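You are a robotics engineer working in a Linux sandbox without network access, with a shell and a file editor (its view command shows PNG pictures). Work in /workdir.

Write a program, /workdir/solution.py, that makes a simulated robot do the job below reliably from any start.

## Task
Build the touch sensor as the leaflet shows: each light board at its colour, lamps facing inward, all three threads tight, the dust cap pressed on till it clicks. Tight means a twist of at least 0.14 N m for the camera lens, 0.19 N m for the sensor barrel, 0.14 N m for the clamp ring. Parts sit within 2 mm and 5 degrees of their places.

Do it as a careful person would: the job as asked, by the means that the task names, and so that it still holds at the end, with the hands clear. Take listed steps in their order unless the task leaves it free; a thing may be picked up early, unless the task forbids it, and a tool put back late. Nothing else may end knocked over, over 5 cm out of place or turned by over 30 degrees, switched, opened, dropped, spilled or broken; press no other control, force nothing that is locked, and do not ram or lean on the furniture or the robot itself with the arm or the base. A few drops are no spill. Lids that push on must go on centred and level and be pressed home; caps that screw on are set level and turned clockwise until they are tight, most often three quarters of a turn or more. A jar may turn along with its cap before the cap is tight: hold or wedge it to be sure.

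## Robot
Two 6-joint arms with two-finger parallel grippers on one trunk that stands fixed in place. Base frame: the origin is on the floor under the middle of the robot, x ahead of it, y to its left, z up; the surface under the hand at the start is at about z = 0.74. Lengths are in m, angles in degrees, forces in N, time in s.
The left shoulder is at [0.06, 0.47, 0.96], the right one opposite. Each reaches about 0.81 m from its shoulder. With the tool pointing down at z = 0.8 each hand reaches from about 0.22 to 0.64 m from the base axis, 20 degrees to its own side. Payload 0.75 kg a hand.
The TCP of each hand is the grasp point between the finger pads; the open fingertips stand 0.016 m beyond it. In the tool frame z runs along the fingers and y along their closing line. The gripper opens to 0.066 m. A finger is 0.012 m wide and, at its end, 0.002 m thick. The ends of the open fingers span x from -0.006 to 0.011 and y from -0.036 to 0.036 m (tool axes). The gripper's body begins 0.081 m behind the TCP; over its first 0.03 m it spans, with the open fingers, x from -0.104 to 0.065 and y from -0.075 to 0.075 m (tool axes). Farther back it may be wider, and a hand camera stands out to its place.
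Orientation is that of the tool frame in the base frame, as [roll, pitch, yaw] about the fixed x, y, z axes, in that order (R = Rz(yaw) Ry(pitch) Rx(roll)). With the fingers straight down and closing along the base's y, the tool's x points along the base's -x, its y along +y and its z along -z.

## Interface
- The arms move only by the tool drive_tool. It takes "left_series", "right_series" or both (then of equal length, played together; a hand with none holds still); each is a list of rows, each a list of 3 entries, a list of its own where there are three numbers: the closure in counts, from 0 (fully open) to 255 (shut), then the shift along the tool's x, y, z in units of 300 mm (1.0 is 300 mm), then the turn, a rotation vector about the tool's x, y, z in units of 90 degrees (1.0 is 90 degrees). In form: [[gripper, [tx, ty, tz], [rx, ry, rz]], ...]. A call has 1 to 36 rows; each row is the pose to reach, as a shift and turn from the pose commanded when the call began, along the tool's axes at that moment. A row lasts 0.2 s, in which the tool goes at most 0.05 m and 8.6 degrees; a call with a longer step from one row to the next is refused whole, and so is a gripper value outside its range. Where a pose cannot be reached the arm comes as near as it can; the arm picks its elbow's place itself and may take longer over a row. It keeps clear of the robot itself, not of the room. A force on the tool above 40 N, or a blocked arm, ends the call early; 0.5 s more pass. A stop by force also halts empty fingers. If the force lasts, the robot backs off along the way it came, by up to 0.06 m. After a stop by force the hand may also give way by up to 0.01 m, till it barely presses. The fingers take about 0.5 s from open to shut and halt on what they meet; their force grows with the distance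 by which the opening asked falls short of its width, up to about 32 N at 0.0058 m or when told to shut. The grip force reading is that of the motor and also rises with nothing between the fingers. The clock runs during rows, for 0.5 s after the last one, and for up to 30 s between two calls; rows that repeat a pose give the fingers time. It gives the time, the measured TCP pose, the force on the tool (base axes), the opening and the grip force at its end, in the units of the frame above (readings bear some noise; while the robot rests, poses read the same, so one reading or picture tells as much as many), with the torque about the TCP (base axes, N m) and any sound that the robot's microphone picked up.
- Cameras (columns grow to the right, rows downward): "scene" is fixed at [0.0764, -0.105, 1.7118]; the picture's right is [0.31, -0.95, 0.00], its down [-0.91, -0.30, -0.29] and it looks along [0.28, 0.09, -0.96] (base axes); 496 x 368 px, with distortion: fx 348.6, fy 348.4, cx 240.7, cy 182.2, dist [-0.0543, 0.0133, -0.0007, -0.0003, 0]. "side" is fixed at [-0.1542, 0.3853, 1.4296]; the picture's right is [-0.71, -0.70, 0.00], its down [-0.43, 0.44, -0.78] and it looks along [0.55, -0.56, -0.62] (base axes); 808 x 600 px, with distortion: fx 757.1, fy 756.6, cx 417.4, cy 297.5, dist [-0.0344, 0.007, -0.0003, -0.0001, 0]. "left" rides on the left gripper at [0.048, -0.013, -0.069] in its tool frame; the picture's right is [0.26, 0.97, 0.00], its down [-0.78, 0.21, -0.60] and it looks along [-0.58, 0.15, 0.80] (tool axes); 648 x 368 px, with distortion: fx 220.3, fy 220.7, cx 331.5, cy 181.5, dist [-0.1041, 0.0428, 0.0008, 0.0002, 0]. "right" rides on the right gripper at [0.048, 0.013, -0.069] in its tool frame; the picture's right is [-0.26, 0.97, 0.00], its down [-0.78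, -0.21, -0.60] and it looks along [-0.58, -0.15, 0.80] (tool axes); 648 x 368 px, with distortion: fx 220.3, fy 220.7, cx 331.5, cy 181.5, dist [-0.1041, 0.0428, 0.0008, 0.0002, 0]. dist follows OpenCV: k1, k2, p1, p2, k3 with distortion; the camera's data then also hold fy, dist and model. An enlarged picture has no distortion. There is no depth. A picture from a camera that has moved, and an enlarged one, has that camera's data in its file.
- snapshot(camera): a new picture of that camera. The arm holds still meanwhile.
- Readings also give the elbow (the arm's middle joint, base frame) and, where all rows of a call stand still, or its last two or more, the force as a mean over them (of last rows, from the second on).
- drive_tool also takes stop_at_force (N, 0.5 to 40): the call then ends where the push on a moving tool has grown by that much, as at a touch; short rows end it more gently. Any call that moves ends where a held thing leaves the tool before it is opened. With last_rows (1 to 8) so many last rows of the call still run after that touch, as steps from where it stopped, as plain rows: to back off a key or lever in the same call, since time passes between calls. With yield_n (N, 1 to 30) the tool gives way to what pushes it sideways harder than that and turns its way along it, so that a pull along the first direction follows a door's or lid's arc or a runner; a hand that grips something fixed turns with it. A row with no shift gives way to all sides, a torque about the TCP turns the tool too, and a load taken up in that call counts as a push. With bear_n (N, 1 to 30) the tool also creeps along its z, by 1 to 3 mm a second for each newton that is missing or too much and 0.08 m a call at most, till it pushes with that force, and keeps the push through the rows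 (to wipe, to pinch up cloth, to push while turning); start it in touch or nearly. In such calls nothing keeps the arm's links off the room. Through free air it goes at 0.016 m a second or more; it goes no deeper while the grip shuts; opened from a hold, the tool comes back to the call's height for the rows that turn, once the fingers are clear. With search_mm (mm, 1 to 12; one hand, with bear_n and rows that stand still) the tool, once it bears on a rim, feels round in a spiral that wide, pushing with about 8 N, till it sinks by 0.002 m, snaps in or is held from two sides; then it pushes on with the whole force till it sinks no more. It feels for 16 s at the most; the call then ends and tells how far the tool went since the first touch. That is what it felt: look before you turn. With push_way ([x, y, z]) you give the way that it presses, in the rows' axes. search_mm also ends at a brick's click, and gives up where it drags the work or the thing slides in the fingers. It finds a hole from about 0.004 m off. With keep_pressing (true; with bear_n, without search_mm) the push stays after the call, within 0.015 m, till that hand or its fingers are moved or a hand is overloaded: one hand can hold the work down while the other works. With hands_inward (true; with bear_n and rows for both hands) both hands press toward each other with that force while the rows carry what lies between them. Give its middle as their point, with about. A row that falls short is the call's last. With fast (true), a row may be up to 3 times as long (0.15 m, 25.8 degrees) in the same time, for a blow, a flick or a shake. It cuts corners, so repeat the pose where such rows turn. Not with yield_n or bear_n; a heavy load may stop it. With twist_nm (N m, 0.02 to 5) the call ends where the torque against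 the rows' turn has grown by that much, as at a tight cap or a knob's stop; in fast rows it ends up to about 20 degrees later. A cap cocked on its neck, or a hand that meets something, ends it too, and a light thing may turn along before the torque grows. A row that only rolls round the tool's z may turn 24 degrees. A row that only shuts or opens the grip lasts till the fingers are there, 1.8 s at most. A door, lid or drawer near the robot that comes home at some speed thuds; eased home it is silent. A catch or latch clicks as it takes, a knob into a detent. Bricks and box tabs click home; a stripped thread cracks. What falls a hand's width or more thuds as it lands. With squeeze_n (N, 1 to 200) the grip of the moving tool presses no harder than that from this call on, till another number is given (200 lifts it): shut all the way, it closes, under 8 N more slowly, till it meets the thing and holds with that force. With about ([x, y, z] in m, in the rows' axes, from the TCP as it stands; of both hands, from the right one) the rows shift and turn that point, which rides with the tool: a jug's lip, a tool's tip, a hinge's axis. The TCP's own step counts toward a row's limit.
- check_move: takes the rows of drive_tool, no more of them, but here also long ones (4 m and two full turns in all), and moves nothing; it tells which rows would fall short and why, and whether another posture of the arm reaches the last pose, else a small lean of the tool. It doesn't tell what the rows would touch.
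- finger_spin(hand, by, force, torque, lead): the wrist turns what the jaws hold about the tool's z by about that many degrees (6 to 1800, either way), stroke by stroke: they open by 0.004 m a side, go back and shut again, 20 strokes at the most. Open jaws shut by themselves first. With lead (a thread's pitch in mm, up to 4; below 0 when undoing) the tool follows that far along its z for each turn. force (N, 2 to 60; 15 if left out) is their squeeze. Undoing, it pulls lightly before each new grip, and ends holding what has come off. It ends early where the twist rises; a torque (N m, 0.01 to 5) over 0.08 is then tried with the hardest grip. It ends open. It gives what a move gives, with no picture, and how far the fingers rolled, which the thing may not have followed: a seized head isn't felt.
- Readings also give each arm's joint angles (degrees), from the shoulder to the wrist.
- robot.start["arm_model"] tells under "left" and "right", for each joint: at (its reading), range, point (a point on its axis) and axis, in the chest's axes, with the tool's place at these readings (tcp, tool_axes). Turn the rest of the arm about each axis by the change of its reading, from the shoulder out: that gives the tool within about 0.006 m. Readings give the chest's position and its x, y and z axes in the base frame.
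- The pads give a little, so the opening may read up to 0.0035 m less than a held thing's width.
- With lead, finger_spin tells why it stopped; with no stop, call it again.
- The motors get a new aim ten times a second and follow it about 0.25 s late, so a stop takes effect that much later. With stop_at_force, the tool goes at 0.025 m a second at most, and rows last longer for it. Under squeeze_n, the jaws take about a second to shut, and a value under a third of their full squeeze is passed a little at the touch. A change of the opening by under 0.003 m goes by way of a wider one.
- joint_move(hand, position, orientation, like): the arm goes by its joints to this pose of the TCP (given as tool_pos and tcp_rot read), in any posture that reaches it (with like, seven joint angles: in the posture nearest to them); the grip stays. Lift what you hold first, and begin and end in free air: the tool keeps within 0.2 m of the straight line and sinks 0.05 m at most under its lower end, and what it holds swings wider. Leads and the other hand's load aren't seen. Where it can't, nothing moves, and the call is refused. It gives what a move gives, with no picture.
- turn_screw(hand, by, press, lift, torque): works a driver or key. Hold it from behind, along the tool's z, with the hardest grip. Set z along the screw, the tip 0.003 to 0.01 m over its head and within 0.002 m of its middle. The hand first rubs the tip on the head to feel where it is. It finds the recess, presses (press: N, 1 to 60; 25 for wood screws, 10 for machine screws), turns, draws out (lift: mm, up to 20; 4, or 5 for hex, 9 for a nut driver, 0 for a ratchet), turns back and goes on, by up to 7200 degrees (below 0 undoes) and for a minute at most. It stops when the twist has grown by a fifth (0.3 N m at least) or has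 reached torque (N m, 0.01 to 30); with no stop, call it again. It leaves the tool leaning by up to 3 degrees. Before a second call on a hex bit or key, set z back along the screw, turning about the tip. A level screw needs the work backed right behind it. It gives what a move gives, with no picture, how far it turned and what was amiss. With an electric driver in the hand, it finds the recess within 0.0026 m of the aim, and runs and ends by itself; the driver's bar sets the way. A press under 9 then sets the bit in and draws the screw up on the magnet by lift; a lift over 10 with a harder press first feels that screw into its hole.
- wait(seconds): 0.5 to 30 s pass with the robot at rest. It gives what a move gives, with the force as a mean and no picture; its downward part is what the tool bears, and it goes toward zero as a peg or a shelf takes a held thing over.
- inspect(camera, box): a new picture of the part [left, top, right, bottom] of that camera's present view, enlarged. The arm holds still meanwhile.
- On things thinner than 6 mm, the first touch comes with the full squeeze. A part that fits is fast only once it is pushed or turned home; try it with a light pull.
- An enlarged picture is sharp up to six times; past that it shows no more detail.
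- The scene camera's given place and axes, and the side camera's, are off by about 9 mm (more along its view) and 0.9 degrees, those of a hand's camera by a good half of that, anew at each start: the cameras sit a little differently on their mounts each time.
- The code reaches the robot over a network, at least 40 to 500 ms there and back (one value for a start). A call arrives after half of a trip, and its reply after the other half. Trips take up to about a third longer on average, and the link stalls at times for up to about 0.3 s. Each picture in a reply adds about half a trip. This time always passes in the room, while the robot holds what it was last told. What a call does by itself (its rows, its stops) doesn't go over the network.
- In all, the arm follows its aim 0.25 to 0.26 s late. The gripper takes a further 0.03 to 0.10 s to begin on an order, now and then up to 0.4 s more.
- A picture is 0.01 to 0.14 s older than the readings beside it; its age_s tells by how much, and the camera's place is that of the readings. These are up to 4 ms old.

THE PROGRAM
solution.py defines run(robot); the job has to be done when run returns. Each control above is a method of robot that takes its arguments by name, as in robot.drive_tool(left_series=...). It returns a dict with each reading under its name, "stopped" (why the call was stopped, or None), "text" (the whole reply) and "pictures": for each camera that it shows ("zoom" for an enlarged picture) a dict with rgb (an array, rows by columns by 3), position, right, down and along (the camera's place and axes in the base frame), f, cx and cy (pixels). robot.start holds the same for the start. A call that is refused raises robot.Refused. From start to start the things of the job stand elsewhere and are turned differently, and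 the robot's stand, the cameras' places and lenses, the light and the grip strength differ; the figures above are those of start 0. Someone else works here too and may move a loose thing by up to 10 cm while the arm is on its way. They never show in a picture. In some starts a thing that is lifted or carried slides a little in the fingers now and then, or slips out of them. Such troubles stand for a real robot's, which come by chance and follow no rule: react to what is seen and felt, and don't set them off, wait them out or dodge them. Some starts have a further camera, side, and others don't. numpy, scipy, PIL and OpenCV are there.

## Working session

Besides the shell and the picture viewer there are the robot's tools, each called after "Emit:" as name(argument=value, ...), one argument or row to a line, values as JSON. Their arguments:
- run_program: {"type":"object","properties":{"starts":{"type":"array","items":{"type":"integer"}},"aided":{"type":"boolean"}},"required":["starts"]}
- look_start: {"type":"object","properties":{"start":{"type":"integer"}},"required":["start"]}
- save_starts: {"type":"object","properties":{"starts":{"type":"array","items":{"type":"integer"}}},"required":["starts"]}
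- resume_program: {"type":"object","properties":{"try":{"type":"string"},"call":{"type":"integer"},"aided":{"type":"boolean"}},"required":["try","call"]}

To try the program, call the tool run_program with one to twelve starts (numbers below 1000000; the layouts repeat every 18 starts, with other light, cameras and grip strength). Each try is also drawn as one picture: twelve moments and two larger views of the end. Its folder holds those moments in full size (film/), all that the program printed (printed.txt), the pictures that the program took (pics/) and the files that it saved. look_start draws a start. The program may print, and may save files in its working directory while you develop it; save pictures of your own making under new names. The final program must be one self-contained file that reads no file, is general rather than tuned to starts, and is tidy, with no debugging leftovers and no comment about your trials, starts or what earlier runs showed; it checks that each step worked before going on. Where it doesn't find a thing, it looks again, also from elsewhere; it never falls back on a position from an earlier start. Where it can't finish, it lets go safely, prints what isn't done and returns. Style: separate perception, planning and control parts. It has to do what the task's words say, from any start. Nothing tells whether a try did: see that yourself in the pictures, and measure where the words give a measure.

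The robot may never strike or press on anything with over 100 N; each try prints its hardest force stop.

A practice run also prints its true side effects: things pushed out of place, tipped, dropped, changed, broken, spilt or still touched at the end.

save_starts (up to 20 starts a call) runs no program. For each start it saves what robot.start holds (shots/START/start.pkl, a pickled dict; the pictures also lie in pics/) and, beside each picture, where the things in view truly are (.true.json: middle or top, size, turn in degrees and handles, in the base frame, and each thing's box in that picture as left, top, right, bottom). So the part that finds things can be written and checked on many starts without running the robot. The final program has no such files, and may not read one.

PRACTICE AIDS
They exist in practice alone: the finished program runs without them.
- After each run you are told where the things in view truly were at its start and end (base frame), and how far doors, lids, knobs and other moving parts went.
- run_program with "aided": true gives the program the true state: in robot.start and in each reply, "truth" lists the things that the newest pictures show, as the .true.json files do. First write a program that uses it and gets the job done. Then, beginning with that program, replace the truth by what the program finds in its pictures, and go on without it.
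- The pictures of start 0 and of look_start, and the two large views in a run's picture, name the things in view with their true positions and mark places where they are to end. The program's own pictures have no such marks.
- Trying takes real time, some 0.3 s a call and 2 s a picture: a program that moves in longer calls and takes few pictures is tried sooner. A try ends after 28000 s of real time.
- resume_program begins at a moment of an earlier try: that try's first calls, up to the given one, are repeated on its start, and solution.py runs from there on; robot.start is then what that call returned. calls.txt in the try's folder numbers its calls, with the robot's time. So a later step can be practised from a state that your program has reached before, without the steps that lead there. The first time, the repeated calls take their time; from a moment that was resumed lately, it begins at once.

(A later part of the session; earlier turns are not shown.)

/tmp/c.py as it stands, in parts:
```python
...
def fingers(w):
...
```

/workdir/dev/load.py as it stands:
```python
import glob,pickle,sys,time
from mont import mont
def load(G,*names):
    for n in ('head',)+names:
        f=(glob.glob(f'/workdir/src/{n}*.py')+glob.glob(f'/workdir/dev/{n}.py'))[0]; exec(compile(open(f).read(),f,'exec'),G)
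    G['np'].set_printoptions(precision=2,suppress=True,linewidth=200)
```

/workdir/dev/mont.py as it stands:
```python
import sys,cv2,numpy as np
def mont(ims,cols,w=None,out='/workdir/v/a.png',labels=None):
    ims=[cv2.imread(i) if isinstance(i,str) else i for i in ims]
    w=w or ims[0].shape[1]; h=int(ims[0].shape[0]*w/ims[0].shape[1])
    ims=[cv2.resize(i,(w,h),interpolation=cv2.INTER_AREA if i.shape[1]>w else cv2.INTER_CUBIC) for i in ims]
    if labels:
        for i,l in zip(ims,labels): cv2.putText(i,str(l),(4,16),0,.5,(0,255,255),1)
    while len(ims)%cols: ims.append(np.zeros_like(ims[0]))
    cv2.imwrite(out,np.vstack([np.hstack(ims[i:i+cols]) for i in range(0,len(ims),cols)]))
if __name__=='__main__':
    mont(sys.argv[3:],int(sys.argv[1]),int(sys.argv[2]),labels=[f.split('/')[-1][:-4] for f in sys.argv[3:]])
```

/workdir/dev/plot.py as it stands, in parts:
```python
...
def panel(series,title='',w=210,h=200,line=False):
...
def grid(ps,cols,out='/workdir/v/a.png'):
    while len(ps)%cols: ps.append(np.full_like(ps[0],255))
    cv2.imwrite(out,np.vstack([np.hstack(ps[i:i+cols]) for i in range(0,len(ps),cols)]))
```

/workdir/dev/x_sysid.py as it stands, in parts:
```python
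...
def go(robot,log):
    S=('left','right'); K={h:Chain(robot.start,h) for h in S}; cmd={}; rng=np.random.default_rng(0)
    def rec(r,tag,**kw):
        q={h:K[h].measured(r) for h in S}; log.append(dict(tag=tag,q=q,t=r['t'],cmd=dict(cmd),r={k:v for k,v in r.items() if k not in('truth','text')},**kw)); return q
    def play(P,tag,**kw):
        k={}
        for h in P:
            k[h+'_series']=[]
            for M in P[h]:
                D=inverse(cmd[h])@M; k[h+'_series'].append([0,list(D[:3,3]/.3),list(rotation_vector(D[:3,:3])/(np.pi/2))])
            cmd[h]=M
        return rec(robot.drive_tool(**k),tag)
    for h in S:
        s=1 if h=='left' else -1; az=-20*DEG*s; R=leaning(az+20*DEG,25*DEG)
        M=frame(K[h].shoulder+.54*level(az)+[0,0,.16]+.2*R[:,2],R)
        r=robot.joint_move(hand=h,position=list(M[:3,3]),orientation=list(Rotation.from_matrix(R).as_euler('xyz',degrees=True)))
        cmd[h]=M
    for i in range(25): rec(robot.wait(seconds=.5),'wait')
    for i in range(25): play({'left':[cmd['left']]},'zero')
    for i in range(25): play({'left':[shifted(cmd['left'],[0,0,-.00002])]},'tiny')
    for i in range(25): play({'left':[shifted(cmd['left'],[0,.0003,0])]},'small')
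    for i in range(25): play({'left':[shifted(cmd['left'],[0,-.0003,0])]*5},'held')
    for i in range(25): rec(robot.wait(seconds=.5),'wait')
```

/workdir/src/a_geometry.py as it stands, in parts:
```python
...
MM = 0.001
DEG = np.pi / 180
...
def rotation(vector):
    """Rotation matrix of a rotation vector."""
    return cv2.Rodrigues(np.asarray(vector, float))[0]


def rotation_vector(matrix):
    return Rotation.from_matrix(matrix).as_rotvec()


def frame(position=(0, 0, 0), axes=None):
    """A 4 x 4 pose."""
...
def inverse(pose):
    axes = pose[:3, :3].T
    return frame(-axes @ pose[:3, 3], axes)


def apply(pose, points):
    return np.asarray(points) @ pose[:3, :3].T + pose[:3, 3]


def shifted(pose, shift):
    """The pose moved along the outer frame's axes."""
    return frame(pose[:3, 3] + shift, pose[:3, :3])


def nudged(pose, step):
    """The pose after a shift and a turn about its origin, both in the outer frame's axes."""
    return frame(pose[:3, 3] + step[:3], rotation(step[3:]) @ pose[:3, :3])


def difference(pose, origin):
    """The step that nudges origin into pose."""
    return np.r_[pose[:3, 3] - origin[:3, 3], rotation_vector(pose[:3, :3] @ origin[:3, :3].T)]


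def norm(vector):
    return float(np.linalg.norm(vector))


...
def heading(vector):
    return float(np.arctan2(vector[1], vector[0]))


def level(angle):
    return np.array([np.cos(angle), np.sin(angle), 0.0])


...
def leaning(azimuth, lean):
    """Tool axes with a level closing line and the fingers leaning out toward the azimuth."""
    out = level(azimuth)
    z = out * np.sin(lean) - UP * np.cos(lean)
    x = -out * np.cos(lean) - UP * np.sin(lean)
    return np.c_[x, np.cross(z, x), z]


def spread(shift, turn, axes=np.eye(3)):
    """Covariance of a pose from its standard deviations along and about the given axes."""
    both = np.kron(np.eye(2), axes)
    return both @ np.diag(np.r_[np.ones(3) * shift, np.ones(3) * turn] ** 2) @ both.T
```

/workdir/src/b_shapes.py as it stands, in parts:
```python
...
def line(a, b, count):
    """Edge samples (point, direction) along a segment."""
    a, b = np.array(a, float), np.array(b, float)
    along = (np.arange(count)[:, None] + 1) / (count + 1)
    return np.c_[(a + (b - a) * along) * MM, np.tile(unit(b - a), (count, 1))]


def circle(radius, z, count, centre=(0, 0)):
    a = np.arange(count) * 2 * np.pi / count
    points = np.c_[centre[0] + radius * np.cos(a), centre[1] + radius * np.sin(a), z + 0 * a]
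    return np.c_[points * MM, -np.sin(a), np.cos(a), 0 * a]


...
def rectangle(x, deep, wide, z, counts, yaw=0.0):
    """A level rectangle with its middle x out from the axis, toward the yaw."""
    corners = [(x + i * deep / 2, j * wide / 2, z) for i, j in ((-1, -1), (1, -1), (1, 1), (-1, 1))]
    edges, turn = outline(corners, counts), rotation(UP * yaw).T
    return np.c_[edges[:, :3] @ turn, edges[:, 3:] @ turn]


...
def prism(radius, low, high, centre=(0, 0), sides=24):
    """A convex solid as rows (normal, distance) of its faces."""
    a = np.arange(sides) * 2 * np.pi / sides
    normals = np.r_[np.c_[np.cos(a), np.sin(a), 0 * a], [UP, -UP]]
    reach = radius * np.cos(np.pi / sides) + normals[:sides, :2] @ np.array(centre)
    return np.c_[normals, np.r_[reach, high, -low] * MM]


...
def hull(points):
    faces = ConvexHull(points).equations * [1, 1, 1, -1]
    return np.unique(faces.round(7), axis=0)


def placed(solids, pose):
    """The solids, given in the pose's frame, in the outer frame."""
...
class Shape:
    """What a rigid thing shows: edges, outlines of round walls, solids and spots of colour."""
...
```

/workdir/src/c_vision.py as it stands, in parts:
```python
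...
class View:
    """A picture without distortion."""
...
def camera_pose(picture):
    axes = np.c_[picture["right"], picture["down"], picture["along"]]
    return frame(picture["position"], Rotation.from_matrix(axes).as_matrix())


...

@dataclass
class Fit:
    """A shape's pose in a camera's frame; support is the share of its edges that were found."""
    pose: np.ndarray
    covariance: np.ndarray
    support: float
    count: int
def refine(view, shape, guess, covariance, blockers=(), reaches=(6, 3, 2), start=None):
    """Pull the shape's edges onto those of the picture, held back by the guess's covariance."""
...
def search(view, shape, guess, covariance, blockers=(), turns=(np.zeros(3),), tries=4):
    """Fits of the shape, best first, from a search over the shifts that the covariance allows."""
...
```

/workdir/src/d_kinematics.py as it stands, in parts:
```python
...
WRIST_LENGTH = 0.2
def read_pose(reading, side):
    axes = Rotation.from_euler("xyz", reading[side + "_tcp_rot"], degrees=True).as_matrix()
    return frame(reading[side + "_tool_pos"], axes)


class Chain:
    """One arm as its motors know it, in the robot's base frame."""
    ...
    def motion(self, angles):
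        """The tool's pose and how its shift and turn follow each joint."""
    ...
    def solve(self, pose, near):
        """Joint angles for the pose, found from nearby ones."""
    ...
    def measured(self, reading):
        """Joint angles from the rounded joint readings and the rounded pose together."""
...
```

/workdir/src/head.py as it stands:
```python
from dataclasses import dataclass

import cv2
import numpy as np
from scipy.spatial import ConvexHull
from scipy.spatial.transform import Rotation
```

```bash
cd /workdir; cat > /tmp/d.py <<'E'
import sys; sys.path.insert(0,'/workdir/dev')
from load import *; load(globals(),'a_','d_')
from plot import *
L=pickle.load(open(sorted(glob.glob('runs/*_start4/log.pkl'))[-1],'rb')); ps=[]; s0=pickle.load(open('shots/4/start.pkl','rb'))
i=np.arange(len(L))
for j in range(6):
    S=[]
    for h in('left','right'):
        K=Chain(s0,h); Q=np.array([e['q'][h] for e in L]); C=np.array([K.solve(e['cmd'][h],e['q'][h]) for e in L])
        S+=[np.c_[i,(Q-C[0])[:,j]/DEG]]+([np.c_[i,(C-C[0])[:,j]/DEG]] if h=='left' else [])
    ps.append(panel(S,f'j{j}',630,220,True))
grid(ps,2)
E
python3 /tmp/d.py
```

```text
(no output)
```

View /workdir/v/a.png

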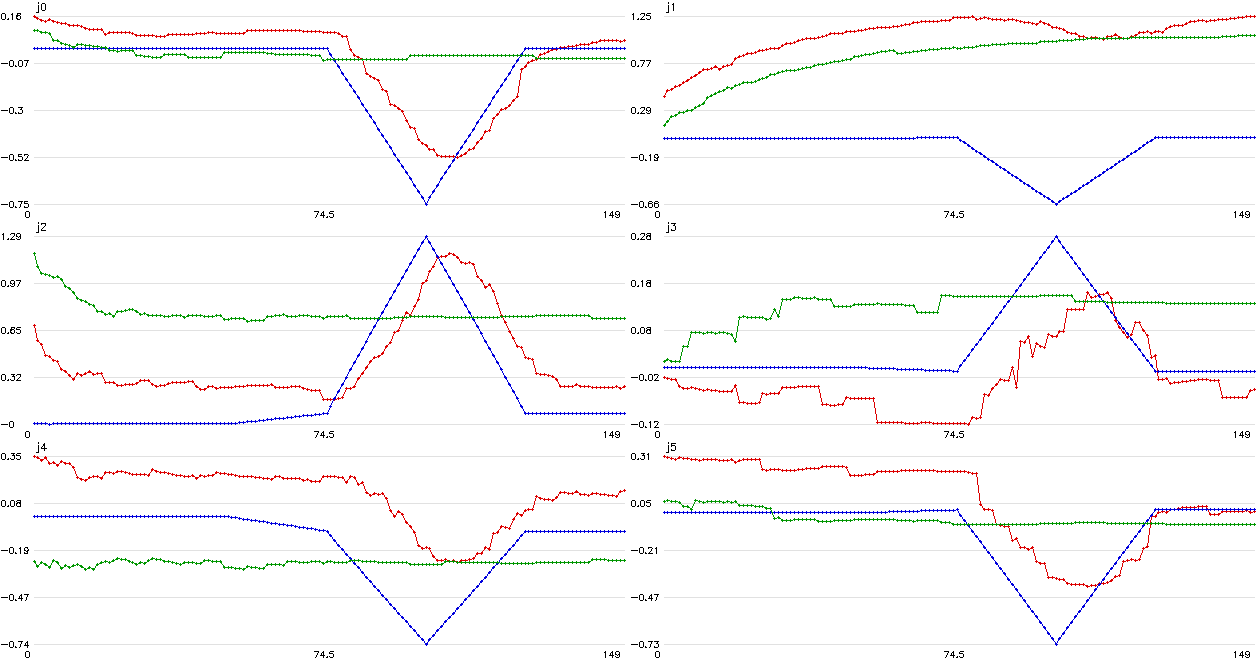

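```bash
cd /workdir; python3 - <<'E'
s=open('dev/x_sysid.py').read()
s=s[:s.index("    for i in range(25): rec(robot.wait")]
s+='''    sg=1
    for name,step,n,hold,both in (('y.6',[0,.6,0,0,0,0],1,0,0),('y1.2',[0,1.2,0,0,0,0],1,0,0),('y2.4',[0,2.4,0,0,0,0],1,0,0),('y2.4/6',[0,2.4,0,0,0,0],6,0,0),('y2.4h',[0,2.4,0,0,0,0],1,5,0),('y1.2both',[0,1.2,0,0,0,0],1,0,1),
        ('z1.5',[0,0,-1.5,0,0,0],1,0,0),('z1.5/4',[0,0,-1.5,0,0,0],4,0,0),('r.1',[0,0,0,0,.1,0],1,0,0),('r.3',[0,0,0,0,.3,0],1,0,0),('r.3/4',[0,0,0,0,.3,0],4,0,0),('rz1',[0,0,0,0,0,1],1,0,0)):
        sg=-sg; step=np.array(step)*([MM]*3+[DEG]*3)*sg
        for i in range(18): play({h:[nudged(cmd[h],step*min(1,(k+1)/n)) for k in range(n+hold)] for h in (S if both else S[:1])},name)
'''
open('dev/x_sysid.py','w').write(s)
E
cp dev/x_sysid.py solution.py
```

```text
(no output)
```

Emit:
run_program(
  starts=[4],
  aided=true,
)

```text
start 4: the program ran to its end; ended at 299 s after 218 calls; force stops 0; side effects: none; picture: runs/010_start4/film.png
truly, at the start (base frame, m): camera module middle [0.615, 0.112, 0.751], turned 30.0 degrees; diffuser ring middle [0.522, 0.096, 0.746], turned -144.0 degrees; red light board middle [0.442, 0.102, 0.76], turned -90.0 degrees; green light board middle [0.442, 0.198, 0.76], turned -90.0 degrees; blue light board middle [0.442, 0.15, 0.76], turned -90.0 degrees; clear window middle [0.399, -0.222, 0.746], turned 9.0 degrees; gel dome middle [0.583, -0.205, 0.749], turned -76.0 degrees; camera lens middle [0.549, 0.206, 0.746], turned -63.0 degrees; sensor barrel middle [0.372, 0.163, 0.761], turned -130.0 degrees; clamp ring middle [0.523, -0.089, 0.749], turned -50.0 degrees; dust cap middle [0.474, -0.2, 0.749], turned -40.0 degrees;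 orange lead middle [0.446, 0.4, 0.743]; tennis ball middle [0.623, 0.255, 0.777], turned -90.0 degrees; orange plug middle [0.544, 0.358, 0.746], turned -90.0 degrees
truly, at the end (base frame, m): camera module middle [0.615, 0.112, 0.751], turned 30.0 degrees; diffuser ring middle [0.522, 0.096, 0.746], turned -144.0 degrees; red light board middle [0.442, 0.102, 0.76], turned -90.0 degrees; green light board middle [0.442, 0.198, 0.76], turned -90.0 degrees; blue light board middle [0.442, 0.15, 0.76], turned -90.0 degrees; clear window middle [0.399, -0.222, 0.746], turned 9.0 degrees; gel dome middle [0.583, -0.205, 0.749], turned -76.0 degrees; camera lens middle [0.549, 0.206, 0.746], turned -63.0 degrees; sensor barrel middle [0.372, 0.163, 0.761], turned -130.0 degrees; clamp ring middle [0.523, -0.089, 0.749], turned -50.0 degrees; dust cap middle [0.474, -0.2, 0.749], turned -40.0 degrees; tennis ball middle [0.623, 0.255, 0.777], turned -90.0 degrees; orange plug middle [0.544, 0.358, 0.746], turned -90.0 degrees; orange plug middle [0.544, 0.442, 0.746], turned -90.0 degrees; white cloth tray middle [0.608, -0.425, 0.757], turned -90.0 degrees; sensor leaflet middle [0.801, 0.011, 0.873], turned -95.0 degrees
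```

```bash
cd /workdir; cat > /tmp/d.py <<'E'
import sys; sys.path.insert(0,'/workdir/dev')
from load import *; load(globals(),'a_','d_')
from plot import *
L=pickle.load(open(sorted(glob.glob('runs/*_start4/log.pkl'))[-1],'rb')); ps=[]; s0=pickle.load(open('shots/4/start.pkl','rb'))
i=np.arange(len(L)); h='left'
K=Chain(s0,h); Q=np.array([e['q'][h] for e in L]); C=np.array([K.solve(e['cmd'][h],e['q'][h]) for e in L])
X=np.array([e['r'][h+'_tool_pos'] for e in L])
for k in range(0,len(L),18): print(L[k]['tag'].ljust(9),np.diff((Q-C)[k+3:k+18],2,axis=0).std(0)/DEG/6**.5,np.diff(X[k+3:k+18],2,axis=0).std(0)/MM/6**.5,'dt %.2f'%((L[k+17]['t']-L[k]['t'])/17))
grid([panel([np.c_[i,(Q-C)[:,j]/DEG]],f'j{j}',630,220,True) for j in range(6)],2)
E
python3 /tmp/d.py
```

```text
y.6       [0.03 0.05 0.08 0.02 0.05 0.04] [0.18 0.28 0.24] dt 1.11
y1.2      [0.05 0.02 0.1  0.03 0.08 0.06] [0.21 0.42 0.58] dt 1.08
y2.4      [0.01 0.07 0.11 0.03 0.06 0.03] [0.22 0.19 0.34] dt 1.11
y2.4/6    [0.02 0.03 0.12 0.02 0.08 0.04] [0.19 0.23 0.78] dt 2.11
y2.4h     [0.02 0.05 0.1  0.02 0.06 0.03] [0.18 0.19 0.42] dt 2.09
y1.2both  [0.02 0.01 0.08 0.02 0.04 0.03] [0.21 0.22 0.51] dt 1.11
z1.5      [0.01 0.01 0.08 0.02 0.04 0.03] [0.2  0.12 0.44] dt 1.09
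z1.5/4    [0.01 0.01 0.08 0.01 0.05 0.04] [0.17 0.11 0.51] dt 1.69
r.1       [0.01 0.01 0.18 0.09 0.21 0.12] [0.16 0.27 0.89] dt 1.09
r.3       [0.02 0.09 0.26 0.08 0.29 0.07] [0.18 0.15 0.98] dt 1.14
r.3/4     [0.03 0.08 0.32 0.14 0.33 0.11] [0.26 0.22 1.37] dt 1.69
rz1       [0.04 0.06 0.18 0.12 0.2  0.14] [0.28 0.15 0.8 ] dt 1.11
```

View /workdir/v/a.png

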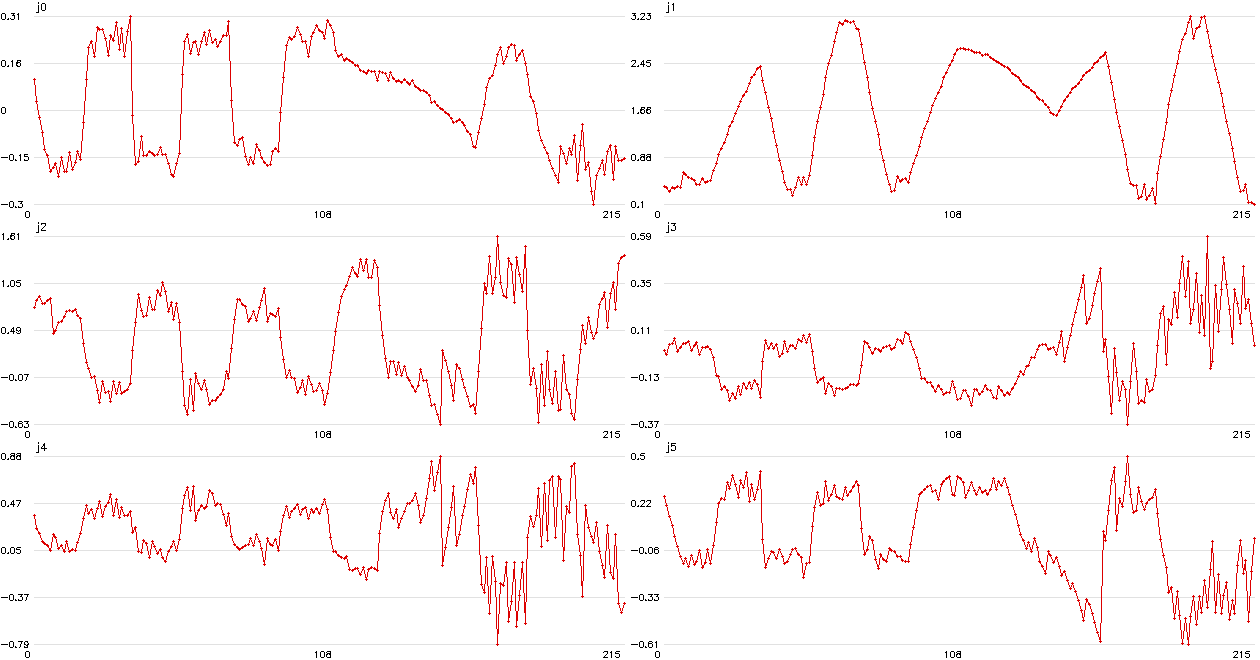

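```bash
cd /workdir; cat >> src/a_geometry.py <<'E'


def between(a, b, share):
    """The pose that lies that share of the way from a to b."""
    return nudged(a, difference(b, a) * share)


@dataclass
class Estimate:
    """A pose and the covariance of the step that would nudge it to the truth."""
    pose: np.ndarray
    covariance: np.ndarray

    def within(self, outer):
        """The same estimate after a change of frame."""
        both = np.kron(np.eye(2), outer[:3, :3])
        return Estimate(outer @ self.pose, both @ self.covariance @ both.T)

    def loosened(self, shift, turn):
        return Estimate(self.pose, self.covariance + spread(shift, turn))

    @property
    def position(self):
        return self.pose[:3, 3]

    @property
    def doubt(self):
        """The largest standard deviation of the position."""
        return float(np.sqrt(np.linalg.eigvalsh(self.covariance[:3, :3])[-1]))
E
cat > src/b_shapes2.py <<'E'


SLOT_RADIUS = 17.5
SLOT_YAWS = {"red": 0.0, "green": 120 * DEG, "blue": -120 * DEG}
BOSS_TOP = 24.2


def base_shape():
    edges = [rectangle(0, 95.5, 102.8, 6, (16, 16)), rectangle(-41, 9, 62, 6.5, (3, 12)),
             circle(28.1, 14.4, 30), circle(24.35, BOSS_TOP, 48), rectangle(0, 19.2, 19.2, BOSS_TOP, (7, 7))]
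    solids = [prism(24.35, 0, BOSS_TOP), prism(28.1, 0, 14.4)]
    for yaw in SLOT_YAWS.values():
        edges += [rectangle(34.55, 9.15, 16.2, 6.5, (6, 9), yaw),
                  rectangle(SLOT_RADIUS, 3.9, 17.1, BOSS_TOP, (2, 7), yaw),
                  rectangle(21.3, 3.75, 12.2, 24.35, (2, 5), yaw)]
    for screw in itertools.product((-40, 40), (-44, 44)):
        edges.append(circle(3.87, 9.4, 10, screw))
        solids.append(prism(3.87, 0, 9.4, screw, 8))
    return Shape(edges, solids)


BASE = base_shape()


def finger_corners(width, side, back):
    """The corners of a finger's cross-section, that far behind its tip, in the hand's frame."""
    inner = width / MM / 2 - 0.07 + 0.101 * back
    outer = inner + 1.79 + 0.344 * back
    wide, narrow = 4.95 + 0.365 * back, 4.95 + 0.192 * back
    return [(x, side * y, -back) for x, y in ((-wide, inner), (wide, inner), (narrow, outer), (-narrow, outer))]


def finger_shape(width):
    edges, solids = [], []
    for side in (1, -1):
        tip, root = finger_corners(width, side, 0), finger_corners(width, side, 40)
        edges += [line(tip[0], tip[1], 6), line(tip[1], tip[2], 2), line(tip[0], root[0], 25), line(tip[2], root[2], 25)]
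        solids.append(hull(np.array(tip + finger_corners(width, side, 55)) * MM))
    return Shape(edges, solids)
E
sed -i '1i import itertools' src/head.py
cat >> src/d_kinematics.py <<'E'


FINGERTIPS = frame((3.4 * MM, 0, 16.3 * MM))
ERROR_SIZES = np.r_[np.array([0.7, 0.7, 0.7, 2, 2, 2]) * DEG,
                    np.array([20, 20, 8]) * MM, np.array([0.6, 0.6, 1.5]) * DEG,
                    np.array([5, 5, 5]) * MM, np.array([0.6, 0.6, 0.6]) * DEG]


class ArmModel:
    """Where an arm's hand and camera truly are, in the frame of the sensor's base.

    The hand's frame has the tool's axes and its origin between the fingertips. The errors are the
    joints' zero points, the arm's stand and the camera's mount; they are learnt from pictures.
    """

    def __init__(self, chain, start, robot_pose):
        self.chain = chain
        self.robot_pose = robot_pose
        self.given_mount = inverse(chain.pose(chain.measured(start))) @ camera_pose(start["pictures"][chain.side])
        self.errors = np.zeros(18)
        self.covariance = np.diag(ERROR_SIZES ** 2)
        self.sightings = []

    def stand(self, errors):
        return frame(errors[6:9], rotation(errors[9:12])) @ self.robot_pose

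    def hand(self, angles, errors=None):
        errors = self.errors if errors is None else errors
        return self.stand(errors) @ self.chain.pose(angles + errors[:6]) @ FINGERTIPS

    def mount(self, errors=None):
        """The camera's pose in the hand's frame."""
        errors = self.errors if errors is None else errors
        return nudged(inverse(FINGERTIPS) @ self.given_mount, errors[12:])

    def camera(self, angles, errors=None):
        return self.hand(angles, errors) @ self.mount(errors)

    @property
    def shoulder(self):
        return apply(self.stand(self.errors), self.chain.shoulder)

    def solve(self, pose, near):
        """The joint readings at which the hand has the pose."""
        tool = inverse(self.stand(self.errors)) @ pose @ inverse(FINGERTIPS)
        return self.chain.solve(tool, near + self.errors[:6]) - self.errors[:6]

    def angles_at(self, view, near):
        return self.chain.solve(view.pose @ inverse(self.given_mount), near)

    def in_camera(self, angles, errors):
        """The base's frame as the camera has it at these angles; without angles, the hand's frame."""
        return inverse(self.mount(errors) if angles is None else self.camera(angles, errors))

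    def linearised(self, angles, pose):
        here = self.in_camera(angles, self.errors) @ pose
        columns = [difference(self.in_camera(angles, self.errors + step) @ pose, here) / 1e-5
                   for step in 1e-5 * np.eye(18)]
        return here, np.transpose(columns)

    def expected(self, angles, estimate):
        """An estimate as the camera would have it, with the model's own doubt added."""
        _, jacobian = self.linearised(angles, estimate.pose)
        seen = estimate.within(self.in_camera(angles, self.errors))
        return Estimate(seen.pose, seen.covariance + jacobian @ self.covariance @ jacobian.T)

    def learn(self, angles, fit):
        """Take in a fit of the base at these angles or, without angles, one of the fingers."""
        weight = np.linalg.inv(2 * fit.covariance + spread(0.12 * MM, 0.04 * DEG))
        self.sightings.append((angles, fit.pose, weight))
        for _ in range(3 if len(self.sightings) < 8 else 1):
            information = np.diag(ERROR_SIZES ** -2)
            pull = -information @ self.errors
            for at, seen, weight in self.sightings:
                here, jacobian = self.linearised(at, np.eye(4))
                miss = difference(seen, here)
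                trust = 1.0 if len(self.sightings) < 8 else 1 / (1 + miss @ weight @ miss / 40)
                information += trust * jacobian.T @ weight @ jacobian
                pull += trust * jacobian.T @ weight @ miss
            self.covariance = np.linalg.inv(information)
            self.errors = self.errors + self.covariance @ pull
E
cat > src/k_control.py <<'E'
# ======================================================================
# Control
# ======================================================================
FULL_OPENING = 0.066
ROW_SHIFT, ROW_TURN, MOST_ROWS = 0.048, 8.3 * DEG, 36


class Play:
    """The band in which each soft joint may rest, as its angle less its order.

    A joint that moves forward sits at the low edge and one that moves back at the high edge.
    """

    def __init__(self, chain):
        self.chain = chain
        self.learnt = np.zeros((2, 6))

    def edges(self, angles):
        tool = self.chain.pose(angles)
        reach = norm((tool[:3, 3] - WRIST_LENGTH * tool[:3, 2] - self.chain.shoulder)[:2])
        usual = np.array([[-0.18, -0.38 + 1.2 * reach, -0.15, -0.12, -0.1, -0.2],
                          [0.2, 0.28 + 5.1 * reach, 0.8, 0.12, 0.3, 0.2]]) * DEG
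        return usual + self.learnt

    def learn(self, angles, lag, moved, rate):
        """Shift the edges toward what the joints showed after they had moved by so much."""
        low, high = self.edges(angles)
        width = high - low
        clear = np.abs(moved) > 0.08 * DEG + 0.04 * width
        to_low = np.where((clear & (moved > 0)) | (lag < low), lag - low, 0)
        to_high = np.where((clear & (moved < 0)) | (lag > high), lag - high, 0)
        self.learnt += rate * np.array([to_low + 0.7 * to_high, to_high + 0.7 * to_low])
        narrowing = self.learnt[0] - self.learnt[1]
        usual = width + narrowing
        excess = narrowing - np.clip(narrowing, -0.3 * usual, 0.3 * usual)
        self.learnt += np.array([-excess, excess]) / 2

    def response(self, angles, lag, changes):
        """How far the joints would move for each row of changes of their orders."""
        low, high = self.edges(angles)
        forward, back = np.maximum(lag - low, 0), np.maximum(high - lag, 0)
        beyond = np.maximum(changes - forward, 0) + np.minimum(changes + back, 0)
        return beyond + 0.06 * (changes - beyond + (low + high) / 2 - lag)


class Hand:
    """Moves one arm's hand to poses in the frame of the sensor's base."""

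    def __init__(self, robot, side):
        self.robot = robot
        self.side = side
        self.chain = Chain(robot.start, side)
        self.play = Play(self.chain)
        self.model = None
        self.closure = 0
        self.aim = read_pose(robot.start, side)
        self.take(robot.start)

    def take(self, reading):
        self.reading = reading
        self.angles = self.chain.measured(reading)
        self.width = reading[self.side + "_grip_width"]

    @property
    def pose(self):
        return self.model.hand(self.angles)

    @property
    def orders(self):
        return self.chain.solve(self.aim, self.angles)

    @property
    def lag(self):
        return self.angles - self.orders

    def swing(self, tool):
        """Go by the joints to a pose of the tool in the robot's frame."""
        turn = Rotation.from_matrix(tool[:3, :3]).as_euler("xyz", degrees=True)
        self.take(self.robot.joint_move(hand=self.side, position=tool[:3, 3].tolist(), orientation=turn.tolist()))
        self.aim = tool

    def send(self, aims, **options):
        """Order these poses of the tool, one a row; gives the reason if the arm was stopped."""
        rows = []
        for a, b in zip([self.aim] + aims, aims):
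            step = difference(b, a)
            count = int(max(norm(step[:3]) / ROW_SHIFT, norm(step[3:]) / ROW_TURN)) + 1
            rows += [nudged(a, step * (i + 1) / count) for i in range(count)]
        for first in range(0, len(rows), MOST_ROWS):
            steps = [inverse(self.aim) @ aim for aim in rows[first:first + MOST_ROWS]]
            series = [[self.closure, (step[:3, 3] / 0.3).tolist(), (rotation_vector(step[:3, :3]) / (90 * DEG)).tolist()]
                      for step in steps]
            reading = self.robot.drive_tool(**{self.side + "_series": series}, **options)
            self.take(reading)
            self.aim = rows[first:first + MOST_ROWS][-1]
            if reading["stopped"]:
                self.aim = read_pose(reading, self.side)
                return reading["stopped"]
        return None

    def follow(self, path, **options):
        """Go through these joint angles, ordering each joint ahead by its play."""
        before, lag, aims = self.angles, self.lag, []
        for angles in path:
            low, high = self.play.edges(angles)
            step = angles - before
            wanted = lag + (np.where(step > 0, low, high) - lag) * np.minimum(np.abs(step) / (0.06 * DEG), 1)
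            if not aims:
                aims.append(self.chain.pose(before - wanted))
            aims.append(self.chain.pose(angles - wanted))
            before, lag = angles, wanted
        moved = path[-1] - (path[-3] if len(path) > 2 else self.angles)
        stopped = self.send(aims, **options)
        if not stopped and np.abs(self.angles - path[-1]).max() < 1.2 * DEG:
            self.play.learn(self.angles, self.lag, moved, 0.3)
        return stopped

    def glide(self, poses, pace=25 * MM, **options):
        """Go in straight lines through the poses, at most the pace a row, easing in and out."""
        corners = [self.pose] + list(poses)
        steps = [difference(b, a) for a, b in zip(corners, poses)]
        ends = np.cumsum([0] + [max(norm(step[:3]), norm(step[3:]) * WRIST_LENGTH, 1e-6) for step in steps])
        count = int(1.5 * ends[-1] / pace) + 2
        share = np.arange(1, count + 1) / count
        path, angles = [], self.angles
        for way in ends[-1] * share ** 2 * (3 - 2 * share):
            i = min(np.searchsorted(ends, way) - 1, len(steps) - 1)
            angles = self.model.solve(nudged(corners[i], steps[i] * (way - ends[i]) / (ends[i + 1] - ends[i])), angles)
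            path.append(angles)
        return self.follow(path, **options)

    def inch(self, shift, point=np.zeros(3), weights=(1, 1, 0.4), learn=True):
        """Move a point of the hand by a small shift, keeping the ordered axes as they are."""
        before, lag = self.angles, self.lag
        tool, jacobian = self.chain.motion(before)
        arm = tool[:3, :3] @ apply(FINGERTIPS, point)
        effect = self.model.robot_pose[:3, :3] @ (jacobian[:3] + np.cross(jacobian[3:].T, arm).T)
        to_orders = np.linalg.inv(self.chain.motion(before - lag)[1])[:, :3]
        best, grid = np.zeros(3), np.array(list(itertools.product(np.linspace(-1, 1, 11), repeat=3)))
        for size in (20 * MM + norm(shift), 8 * MM, 3 * MM, 1 * MM, 0.3 * MM):
            tries = best + size * grid
            miss = (self.play.response(before, lag, tries @ to_orders.T) @ effect.T - shift) * weights
            best = tries[((miss ** 2).sum(axis=1) + 0.0015 * (tries ** 2).sum(axis=1)).argmin()]
        rows = 1 + int(norm(best) / (4 * MM))
        stopped = self.send([shifted(self.aim, best * (i + 1) / rows) for i in range(rows)])
        if learn and not stopped:
            self.play.learn(self.angles, self.lag, self.angles - before, 0.6)
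        return stopped

    def grip(self, width, **options):
        self.closure = int(round(255 * (1 - np.clip(width / FULL_OPENING, 0, 1))))
        return self.send([self.aim], **options)

    def look(self, centre=None, radius=None):
        """An enlarged picture of a ball, given in the camera's frame; gives it and the joint angles."""
        view = enlarged(self.robot, self.side, centre, radius)
        self.angles = self.model.angles_at(view, self.angles)
        return view, self.angles
E
cat >> src/c_vision.py <<'E'


def enlarged(robot, camera, centre=None, radius=None):
    """A picture that just holds a ball, given in the camera's frame, or else the whole view."""
    lens = robot.start["pictures"][camera]
    size = np.array(lens["rgb"].shape[1::-1], float)
    middle, half = size / 2, size / 2
    if centre is not None:
        flat = centre[:2] / max(centre[2], 1e-3)
        square = min(flat @ flat, 2.5)
        bend = 1 + lens["dist"][0] * square + lens["dist"][1] * square ** 2 if "dist" in lens else 1
        height = lens["f"] * radius / max(centre[2], radius) * np.sqrt(1 + square)
        half = size * np.clip(height / size[1], 1 / 12, 1 / 2)
        middle = np.clip(np.array([lens["cx"], lens["cy"]]) + lens["f"] * bend * flat, half, size - half)
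    box = np.r_[np.floor(middle - half), np.ceil(middle + half)].clip(0, np.tile(size, 2))
    return View(robot.inspect(camera=camera, box=box.astype(int).tolist())["pictures"]["zoom"])
E
python3 - <<'E'
s=open('/workdir/src/c_vision.py').read()
s=s.replace('''@dataclass
class Fit:
    """A shape's pose in a camera's frame; support is the share of its edges that were found."""
    pose: np.ndarray
    covariance: np.ndarray
    support''','''@dataclass
class Fit(Estimate):
    """A shape's pose in a camera's frame; support is the share of its edges that were found."""
    support''')
open('/workdir/src/c_vision.py','w').write(s)
E
cat > dev/build.py <<'E'
import sys,glob
src=[open('/workdir/src/head.py').read()]+[open(f).read() for f in sorted(glob.glob('/workdir/src/?_*.py'))]
out=''
for s in src: out+=('\n\n' if s.startswith('# ==') else '')+s
for n in sys.argv[1:]: out+='\n\n'+open(f'/workdir/dev/{n}.py').read()
open('/workdir/solution.py','w').write(out); compile(out,'s','exec'); print(len(out.splitlines()),'lines')
E
cat > dev/load.py <<'E'
import glob,pickle,sys,time
from mont import mont
def load(G,*names):
    fs=['/workdir/src/head.py']+sorted(glob.glob('/workdir/src/?_*.py'))+[f'/workdir/dev/{n}.py' for n in names if len(n)>2]
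    for f in fs: exec(compile(open(f).read(),f,'exec'),G)
    G['np'].set_printoptions(precision=2,suppress=True,linewidth=200)
E
cat > dev/spy.py <<'E'
import pickle,time,traceback
np.set_printoptions(precision=2,suppress=True,linewidth=200)
LOG=[]
def note(tag,**k): LOG.append(dict(tag=tag,**k))
class Spy:
    def __init__(s,robot): s.robot=robot; s.start=robot.start; s.Refused=robot.Refused; s.n=0; s.truth={t['name']:t for t in robot.start.get('truth',[])}
    def __getattr__(s,name):
        f=getattr(s.robot,name)
        def call(**k):
            r=f(**k); s.n+=1
            for t in r.get('truth',[]): s.truth[t['name']]=t
            note('call',name=name,args=k,n=s.n,r={a:b for a,b in r.items() if a not in('pictures',)},pics=r.get('pictures',{}))
            return r
        return call
def spied(robot,go):
    s=Spy(robot); note('start',r=robot.start); t=time.time()
    try: go(s)
    except Exception: traceback.print_exc()
    finally: pickle.dump(LOG,open('log.pkl','wb')); print('real %.0f s, cpu %.0f s'%(time.time()-t,time.process_time()))
E
cat > dev/x_cal.py <<'E'
def run(robot): spied(robot,go)
def setup(robot,sides=('left','right')):
    B=np.array(robot.truth['blue light board']['centre'])+[.107,-.15,0]; B[2]=.74
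    H={}
    for side,s in(('left',1),('right',-1)):
        h=H[side]=Hand(robot,side); h.model=ArmModel(h.chain,robot.start,inverse(frame(B))); h.swing(frame((.30,.60*s,1.02),leaning(20*DEG*s,0)))
    return B,H
def fit_base(h):
    e=h.model.expected(h.angles,Estimate(np.eye(4),np.zeros((6,6))))
    v,q=h.look(e.position,.06+2*e.doubt); e=h.model.expected(q,Estimate(np.eye(4),spread(.4*MM,.2*DEG)))
    bl=placed(finger_shape(h.width).solids,inverse(h.model.mount()))
    f=search(v,BASE,e.pose,e.covariance,bl)[0]; f=refine(v,BASE,f.pose,spread(.01,3*DEG),bl,(3,2))
    d=difference(f.pose,e.pose); print(h.side,'base %.2f'%f.support,d[:3]/MM,d[3:]/DEG)
    if f.support>.6: h.model.learn(q,f)
def fit_fingers(h):
    e=h.model.expected(None,Estimate(np.eye(4),spread(.5*MM,.3*DEG))); v,q=h.look(e.position,.05)
    sh=finger_shape(h.width); f=search(v,sh,e.pose,e.covariance)[0]; f=refine(v,sh,f.pose,spread(.003,1*DEG),(),(3,2))
    d=difference(f.pose,e.pose); print(h.side,'fingers %.2f'%f.support,d[:3]/MM,d[3:]/DEG,np.sqrt(np.diag(f.covariance))/([MM]*3+[DEG]*3))
    if f.support>.5: h.model.learn(None,f)
def viewpose(h,target,da,lean,height,off=0):
    az=heading(target-h.model.shoulder)+da*DEG; R=leaning(az,lean*DEG)
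    C=frame(axes=R)@h.model.mount(); el=np.arctan2(-C[2,2],norm(C[:2,2]))+off*DEG
    P=target-level(az)*(height+C[2,3]-target[2])/np.tan(el)-C[:3,3]; P[2]=height
    for i in range(50):
        w=P-.216*R[:,2]-h.model.shoulder
        if norm(w)<.585: break
        P-=.003*level(heading(w))
    return frame(P,R)
def calibrate(h):
    s=1 if h.side=='left' else -1; T=np.array([0,0,.015])
    M=viewpose(h,T,0,10,.14); h.swing(inverse(h.model.robot_pose)@M@inverse(FINGERTIPS))
    for da,lean,z,off in((0,10,.12,0),(-55,8,.08,10),(-45,30,.07,15),(0,35,.07,20),(50,28,.07,15),(60,5,.08,0),(0,-10,.09,-5),(10,18,.06,20)):
        h.glide([viewpose(h,T,da,lean,z,off)]); fit_base(h)
    for w in(.04,.02): h.grip(w); fit_fingers(h)
    h.grip(.066)
    print(h.side,h.model.errors/np.r_[[DEG]*6,[MM]*3,[DEG]*3,[MM]*3,[DEG]*3])
def park(h):
    s=1 if h.side=='left' else -1
    h.glide([shifted(h.pose,[0,0,max(0,.15-h.pose[2,3])])]); h.swing(frame((.30,.60*s,1.02),leaning(20*DEG*s,0)))
E
cat > dev/x_ctl.py <<'E'
def go(robot):
    B,H=setup(robot); rng=np.random.default_rng(1)
    for h in H.values():
        calibrate(h)
        for k in range(4):
            P=np.r_[rng.uniform(-.02,.02,2),.06]; az=heading(P-h.model.shoulder)+rng.uniform(-30,30)*DEG
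            for lean in range(5,50):
                R=leaning(az,lean*DEG)
                if norm(P-.216*R[:,2]-h.model.shoulder)<.585: break
            M=frame(P,R); h.glide([shifted(M,[0,0,.03])]); h.glide([shifted(M,[0,0,.008])],pace=.008)
            out=[]; d=difference(M,h.pose); print('lean',lean,'coarse',d[:3]/MM+[0,0,8],d[3:]/DEG)
            for i in range(12):
                d=difference(M,h.pose)[:3]; d[2]=-1*MM; h.inch(d); out.append(difference(h.pose,M)[:3]/MM)
            out=np.array(out); print(' lat',np.hypot(out[:,0],out[:,1]).round(1)); print(' z  ',out[:,2].round(1),difference(M,h.pose)[3:]/DEG)
        print(h.play.learnt/DEG)
        park(h)
E
python3 dev/build.py spy x_cal x_ctl
```

```text
821 lines
```

Emit:
run_program(
  starts=[2],
  aided=true,
)

```text
start 2: the program ran to its end; ended at 178 s after 162 calls; force stops 0; side effects: none; picture: runs/011_start2/film.png
truly, at the start (base frame, m): camera module middle [0.535, 0.13, 0.751], turned 159.0 degrees; diffuser ring middle [0.509, 0.004, 0.746], turned -34.0 degrees; red light board middle [0.342, 0.102, 0.76], turned -90.0 degrees; green light board middle [0.342, 0.198, 0.76], turned -90.0 degrees; blue light board middle [0.342, 0.15, 0.76], turned -90.0 degrees; clear window middle [0.469, 0.089, 0.746], turned 138.0 degrees; gel dome middle [0.35, -0.166, 0.749], turned -79.0 degrees; camera lens middle [0.357, -0.246, 0.746], turned 56.0 degrees; sensor barrel middle [0.415, 0.283, 0.761], turned 161.0 degrees; clamp ring middle [0.343, -0.08, 0.749], turned 136.0 degrees; dust cap middle [0.441, -0.187, 0.749], turned 31.0 degrees; tennis ball middle [0.523, 0.255, 0.777], turned -90.0 degrees; orange plug middle [0.444, 0.358, 0.746], turned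 -90.0 degrees; orange lead middle [0.346, 0.4, 0.743]; orange plug middle [0.444, 0.442, 0.746], turned -90.0 degrees
truly, at the end (base frame, m): camera module middle [0.535, 0.13, 0.751], turned 159.0 degrees; diffuser ring middle [0.509, 0.004, 0.746], turned -34.0 degrees; red light board middle [0.342, 0.102, 0.76], turned -90.0 degrees; green light board middle [0.342, 0.198, 0.76], turned -90.0 degrees; blue light board middle [0.342, 0.15, 0.76], turned -90.0 degrees; clear window middle [0.469, 0.089, 0.746], turned 138.0 degrees; gel dome middle [0.35, -0.166, 0.749], turned -79.0 degrees; camera lens middle [0.357, -0.246, 0.746], turned 56.0 degrees; sensor barrel middle [0.415, 0.283, 0.761], turned 161.0 degrees; clamp ring middle [0.343, -0.08, 0.749], turned 136.0 degrees; dust cap middle [0.441, -0.187, 0.749], turned 31.0 degrees; green lead middle [0.346, 0.543, 0.743]; green plug middle [0.445, 0.585, 0.747], turned -90.0 degrees; white plug middle [0.444, 0.645, 0.746], turned -90.0 degrees; green plug middle [0.445, 0.501, 0.747], turned -90.0 degrees; orange lead middle [0.346, 0.4, 0.743]
 0.15   0.23  -0.21   2.57  -5.21 -11.39  -0.28   0.15  -0.18]
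lean 5 coarse [-0.12  0.    1.56] [-0.03 -0.09 -0.35]
 lat [1.2 0.3 1.5 0.6 0.1 0.1 0.9 0.8 0.7 0.9 1.4 0.5]
 z   [ 4.4  4.9  4.8  3.2  3.   2.9  2.   3.3  3.2  0.2 -3.3 -4.1] [-0.52 -0.49 -0.23]
lean 11 coarse [ 1.81 -0.55  1.45] [-0.31 -0.41  0.21]
 lat [1.6 1.2 1.1 0.4 0.2 0.5 0.3 0.3 0.3 0.  0.3 0.5]
 z   [ 5.1  3.7  1.7  1.1  1.3  0.5  0.4  0.3  0.3 -1.2 -1.8 -4.4] [-0.65 -0.67  0.21]
lean 9 coarse [0.91 0.12 1.37] [ 0.08  0.04 -0.27]
 lat [1.5 0.3 0.4 0.6 0.8 0.5 0.6 0.7 0.4 0.7 0.7 0.5]
 z   [4.5 3.4 2.1 1.7 1.7 1.5 1.6 1.5 1.4 1.4 1.1 1.3] [-0.14 -0.34 -0.28]
lean 5 coarse [-0.    2.42 -1.93] [0.33 0.29 0.32]
 lat [1.6 0.2 0.2 0.1 0.4 0.3 0.6 0.2 0.9 1.  0.9 0.1]
 z   [9.9 9.6 9.4 9.  7.9 7.6 7.2 6.9 7.  4.4 2.8 2.7] [-0.05  0.01  0.35]
[[-0.01  0.01 -0.2   0.03  0.03 -0.06]
 [-0.04  0.13 -0.49  0.02  0.03 -0.18]]
right base 0.89 [ -0.1   -1.37 -11.58] [1.15 0.21 1.49]
right base 0.91 [ 4.66 -0.89 -0.28] [ 0.12 -0.04 -0.03]
right base 0.91 [-0.94 -1.27 -1.76] [ 0.03  0.02 -0.23]
right base 0.86 [-0.13  0.26  0.21] [ 0.01  0.02 -0.03]
right base 0.86 [ 0.09  0.66 -0.21] [-0.04 -0.05 -0.21]
right base 0.87 [ 0.24  0.13 -0.26] [ 0.01 -0.09  0.03]
right base 0.92 [-0.19  0.09 -0.05] [ 0.05 -0.08  0.03]
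right base 0.89 [-0.04 -0.05  0.12] [-0.07  0.12  0.06]
right fingers 0.99 [ 0.49 -1.44 -0.99] [-0.1   0.37 -0.08] [0.07 0.12 0.26 0.2  0.38 0.17]
right fingers 0.99 [ 0.45 -0.64 -2.27] [-0.1  -0.06  0.36] [0.07 0.14 0.45 0.2  0.52 0.28]
right [ 0.11  0.53 -0.65 -1.52 -0.24 -0.23 -4.12  3.34 -0.72  0.38 -0.14  0.2  -3.59 -1.65  6.89  0.05 -0.07  0.32]
lean 10 coarse [ 0.6  -0.07  1.74] [ 0.32 -0.04  0.25]
 lat [0.4 0.5 0.3 0.4 0.1 0.3 0.7 0.8 0.3 1.7 1.1 0.5]
 z   [ 4.2  4.8  4.9  4.7  3.3  2.8  1.2 -0.4 -0.5  2.1  2.3  1.8] [ 0.99 -0.53  0.34]
lean 5 coarse [-1.    0.87  1.77] [-0.1   0.06  0.07]
 lat [0.5 0.2 0.6 1.6 0.9 0.5 0.3 0.2 0.3 0.5 1.  0.5]
 z   [ 5.8  4.9  4.2  0.7  0.6  0.1  0.1  0.  -0.1 -0.4 -3.2 -3.5] [ 0.4  -0.43  0.3 ]
lean 5 coarse [ 0.65 -1.06 -1.36] [-0.57  0.07 -0.38]
 lat [1.8 0.8 0.2 0.3 1.  0.6 0.6 0.2 0.4 0.4 0.4 0.4]
 z   [7.5 6.2 6.2 6.2 5.8 6.3 5.9 5.6 5.6 5.5 5.4 5.3] [ 0.02 -0.49  0.07]
lean 8 coarse [0.39 1.37 1.44] [ 0.18 -0.3  -0.05]
 lat [0.6 0.4 0.4 0.3 0.2 0.3 0.3 0.4 0.5 0.4 0.3 0.2]
 z   [5.1 5.4 5.3 5.1 5.  4.9 5.  5.  5.  4.9 4.7 4.5] [ 0.72 -0.24 -0.05]
[[-0.01 -0.02 -0.26 -0.07  0.2   0.27]
 [-0.01 -0.17 -0.35 -0.06  0.18  0.29]]
real 156 s, cpu 4 s
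```

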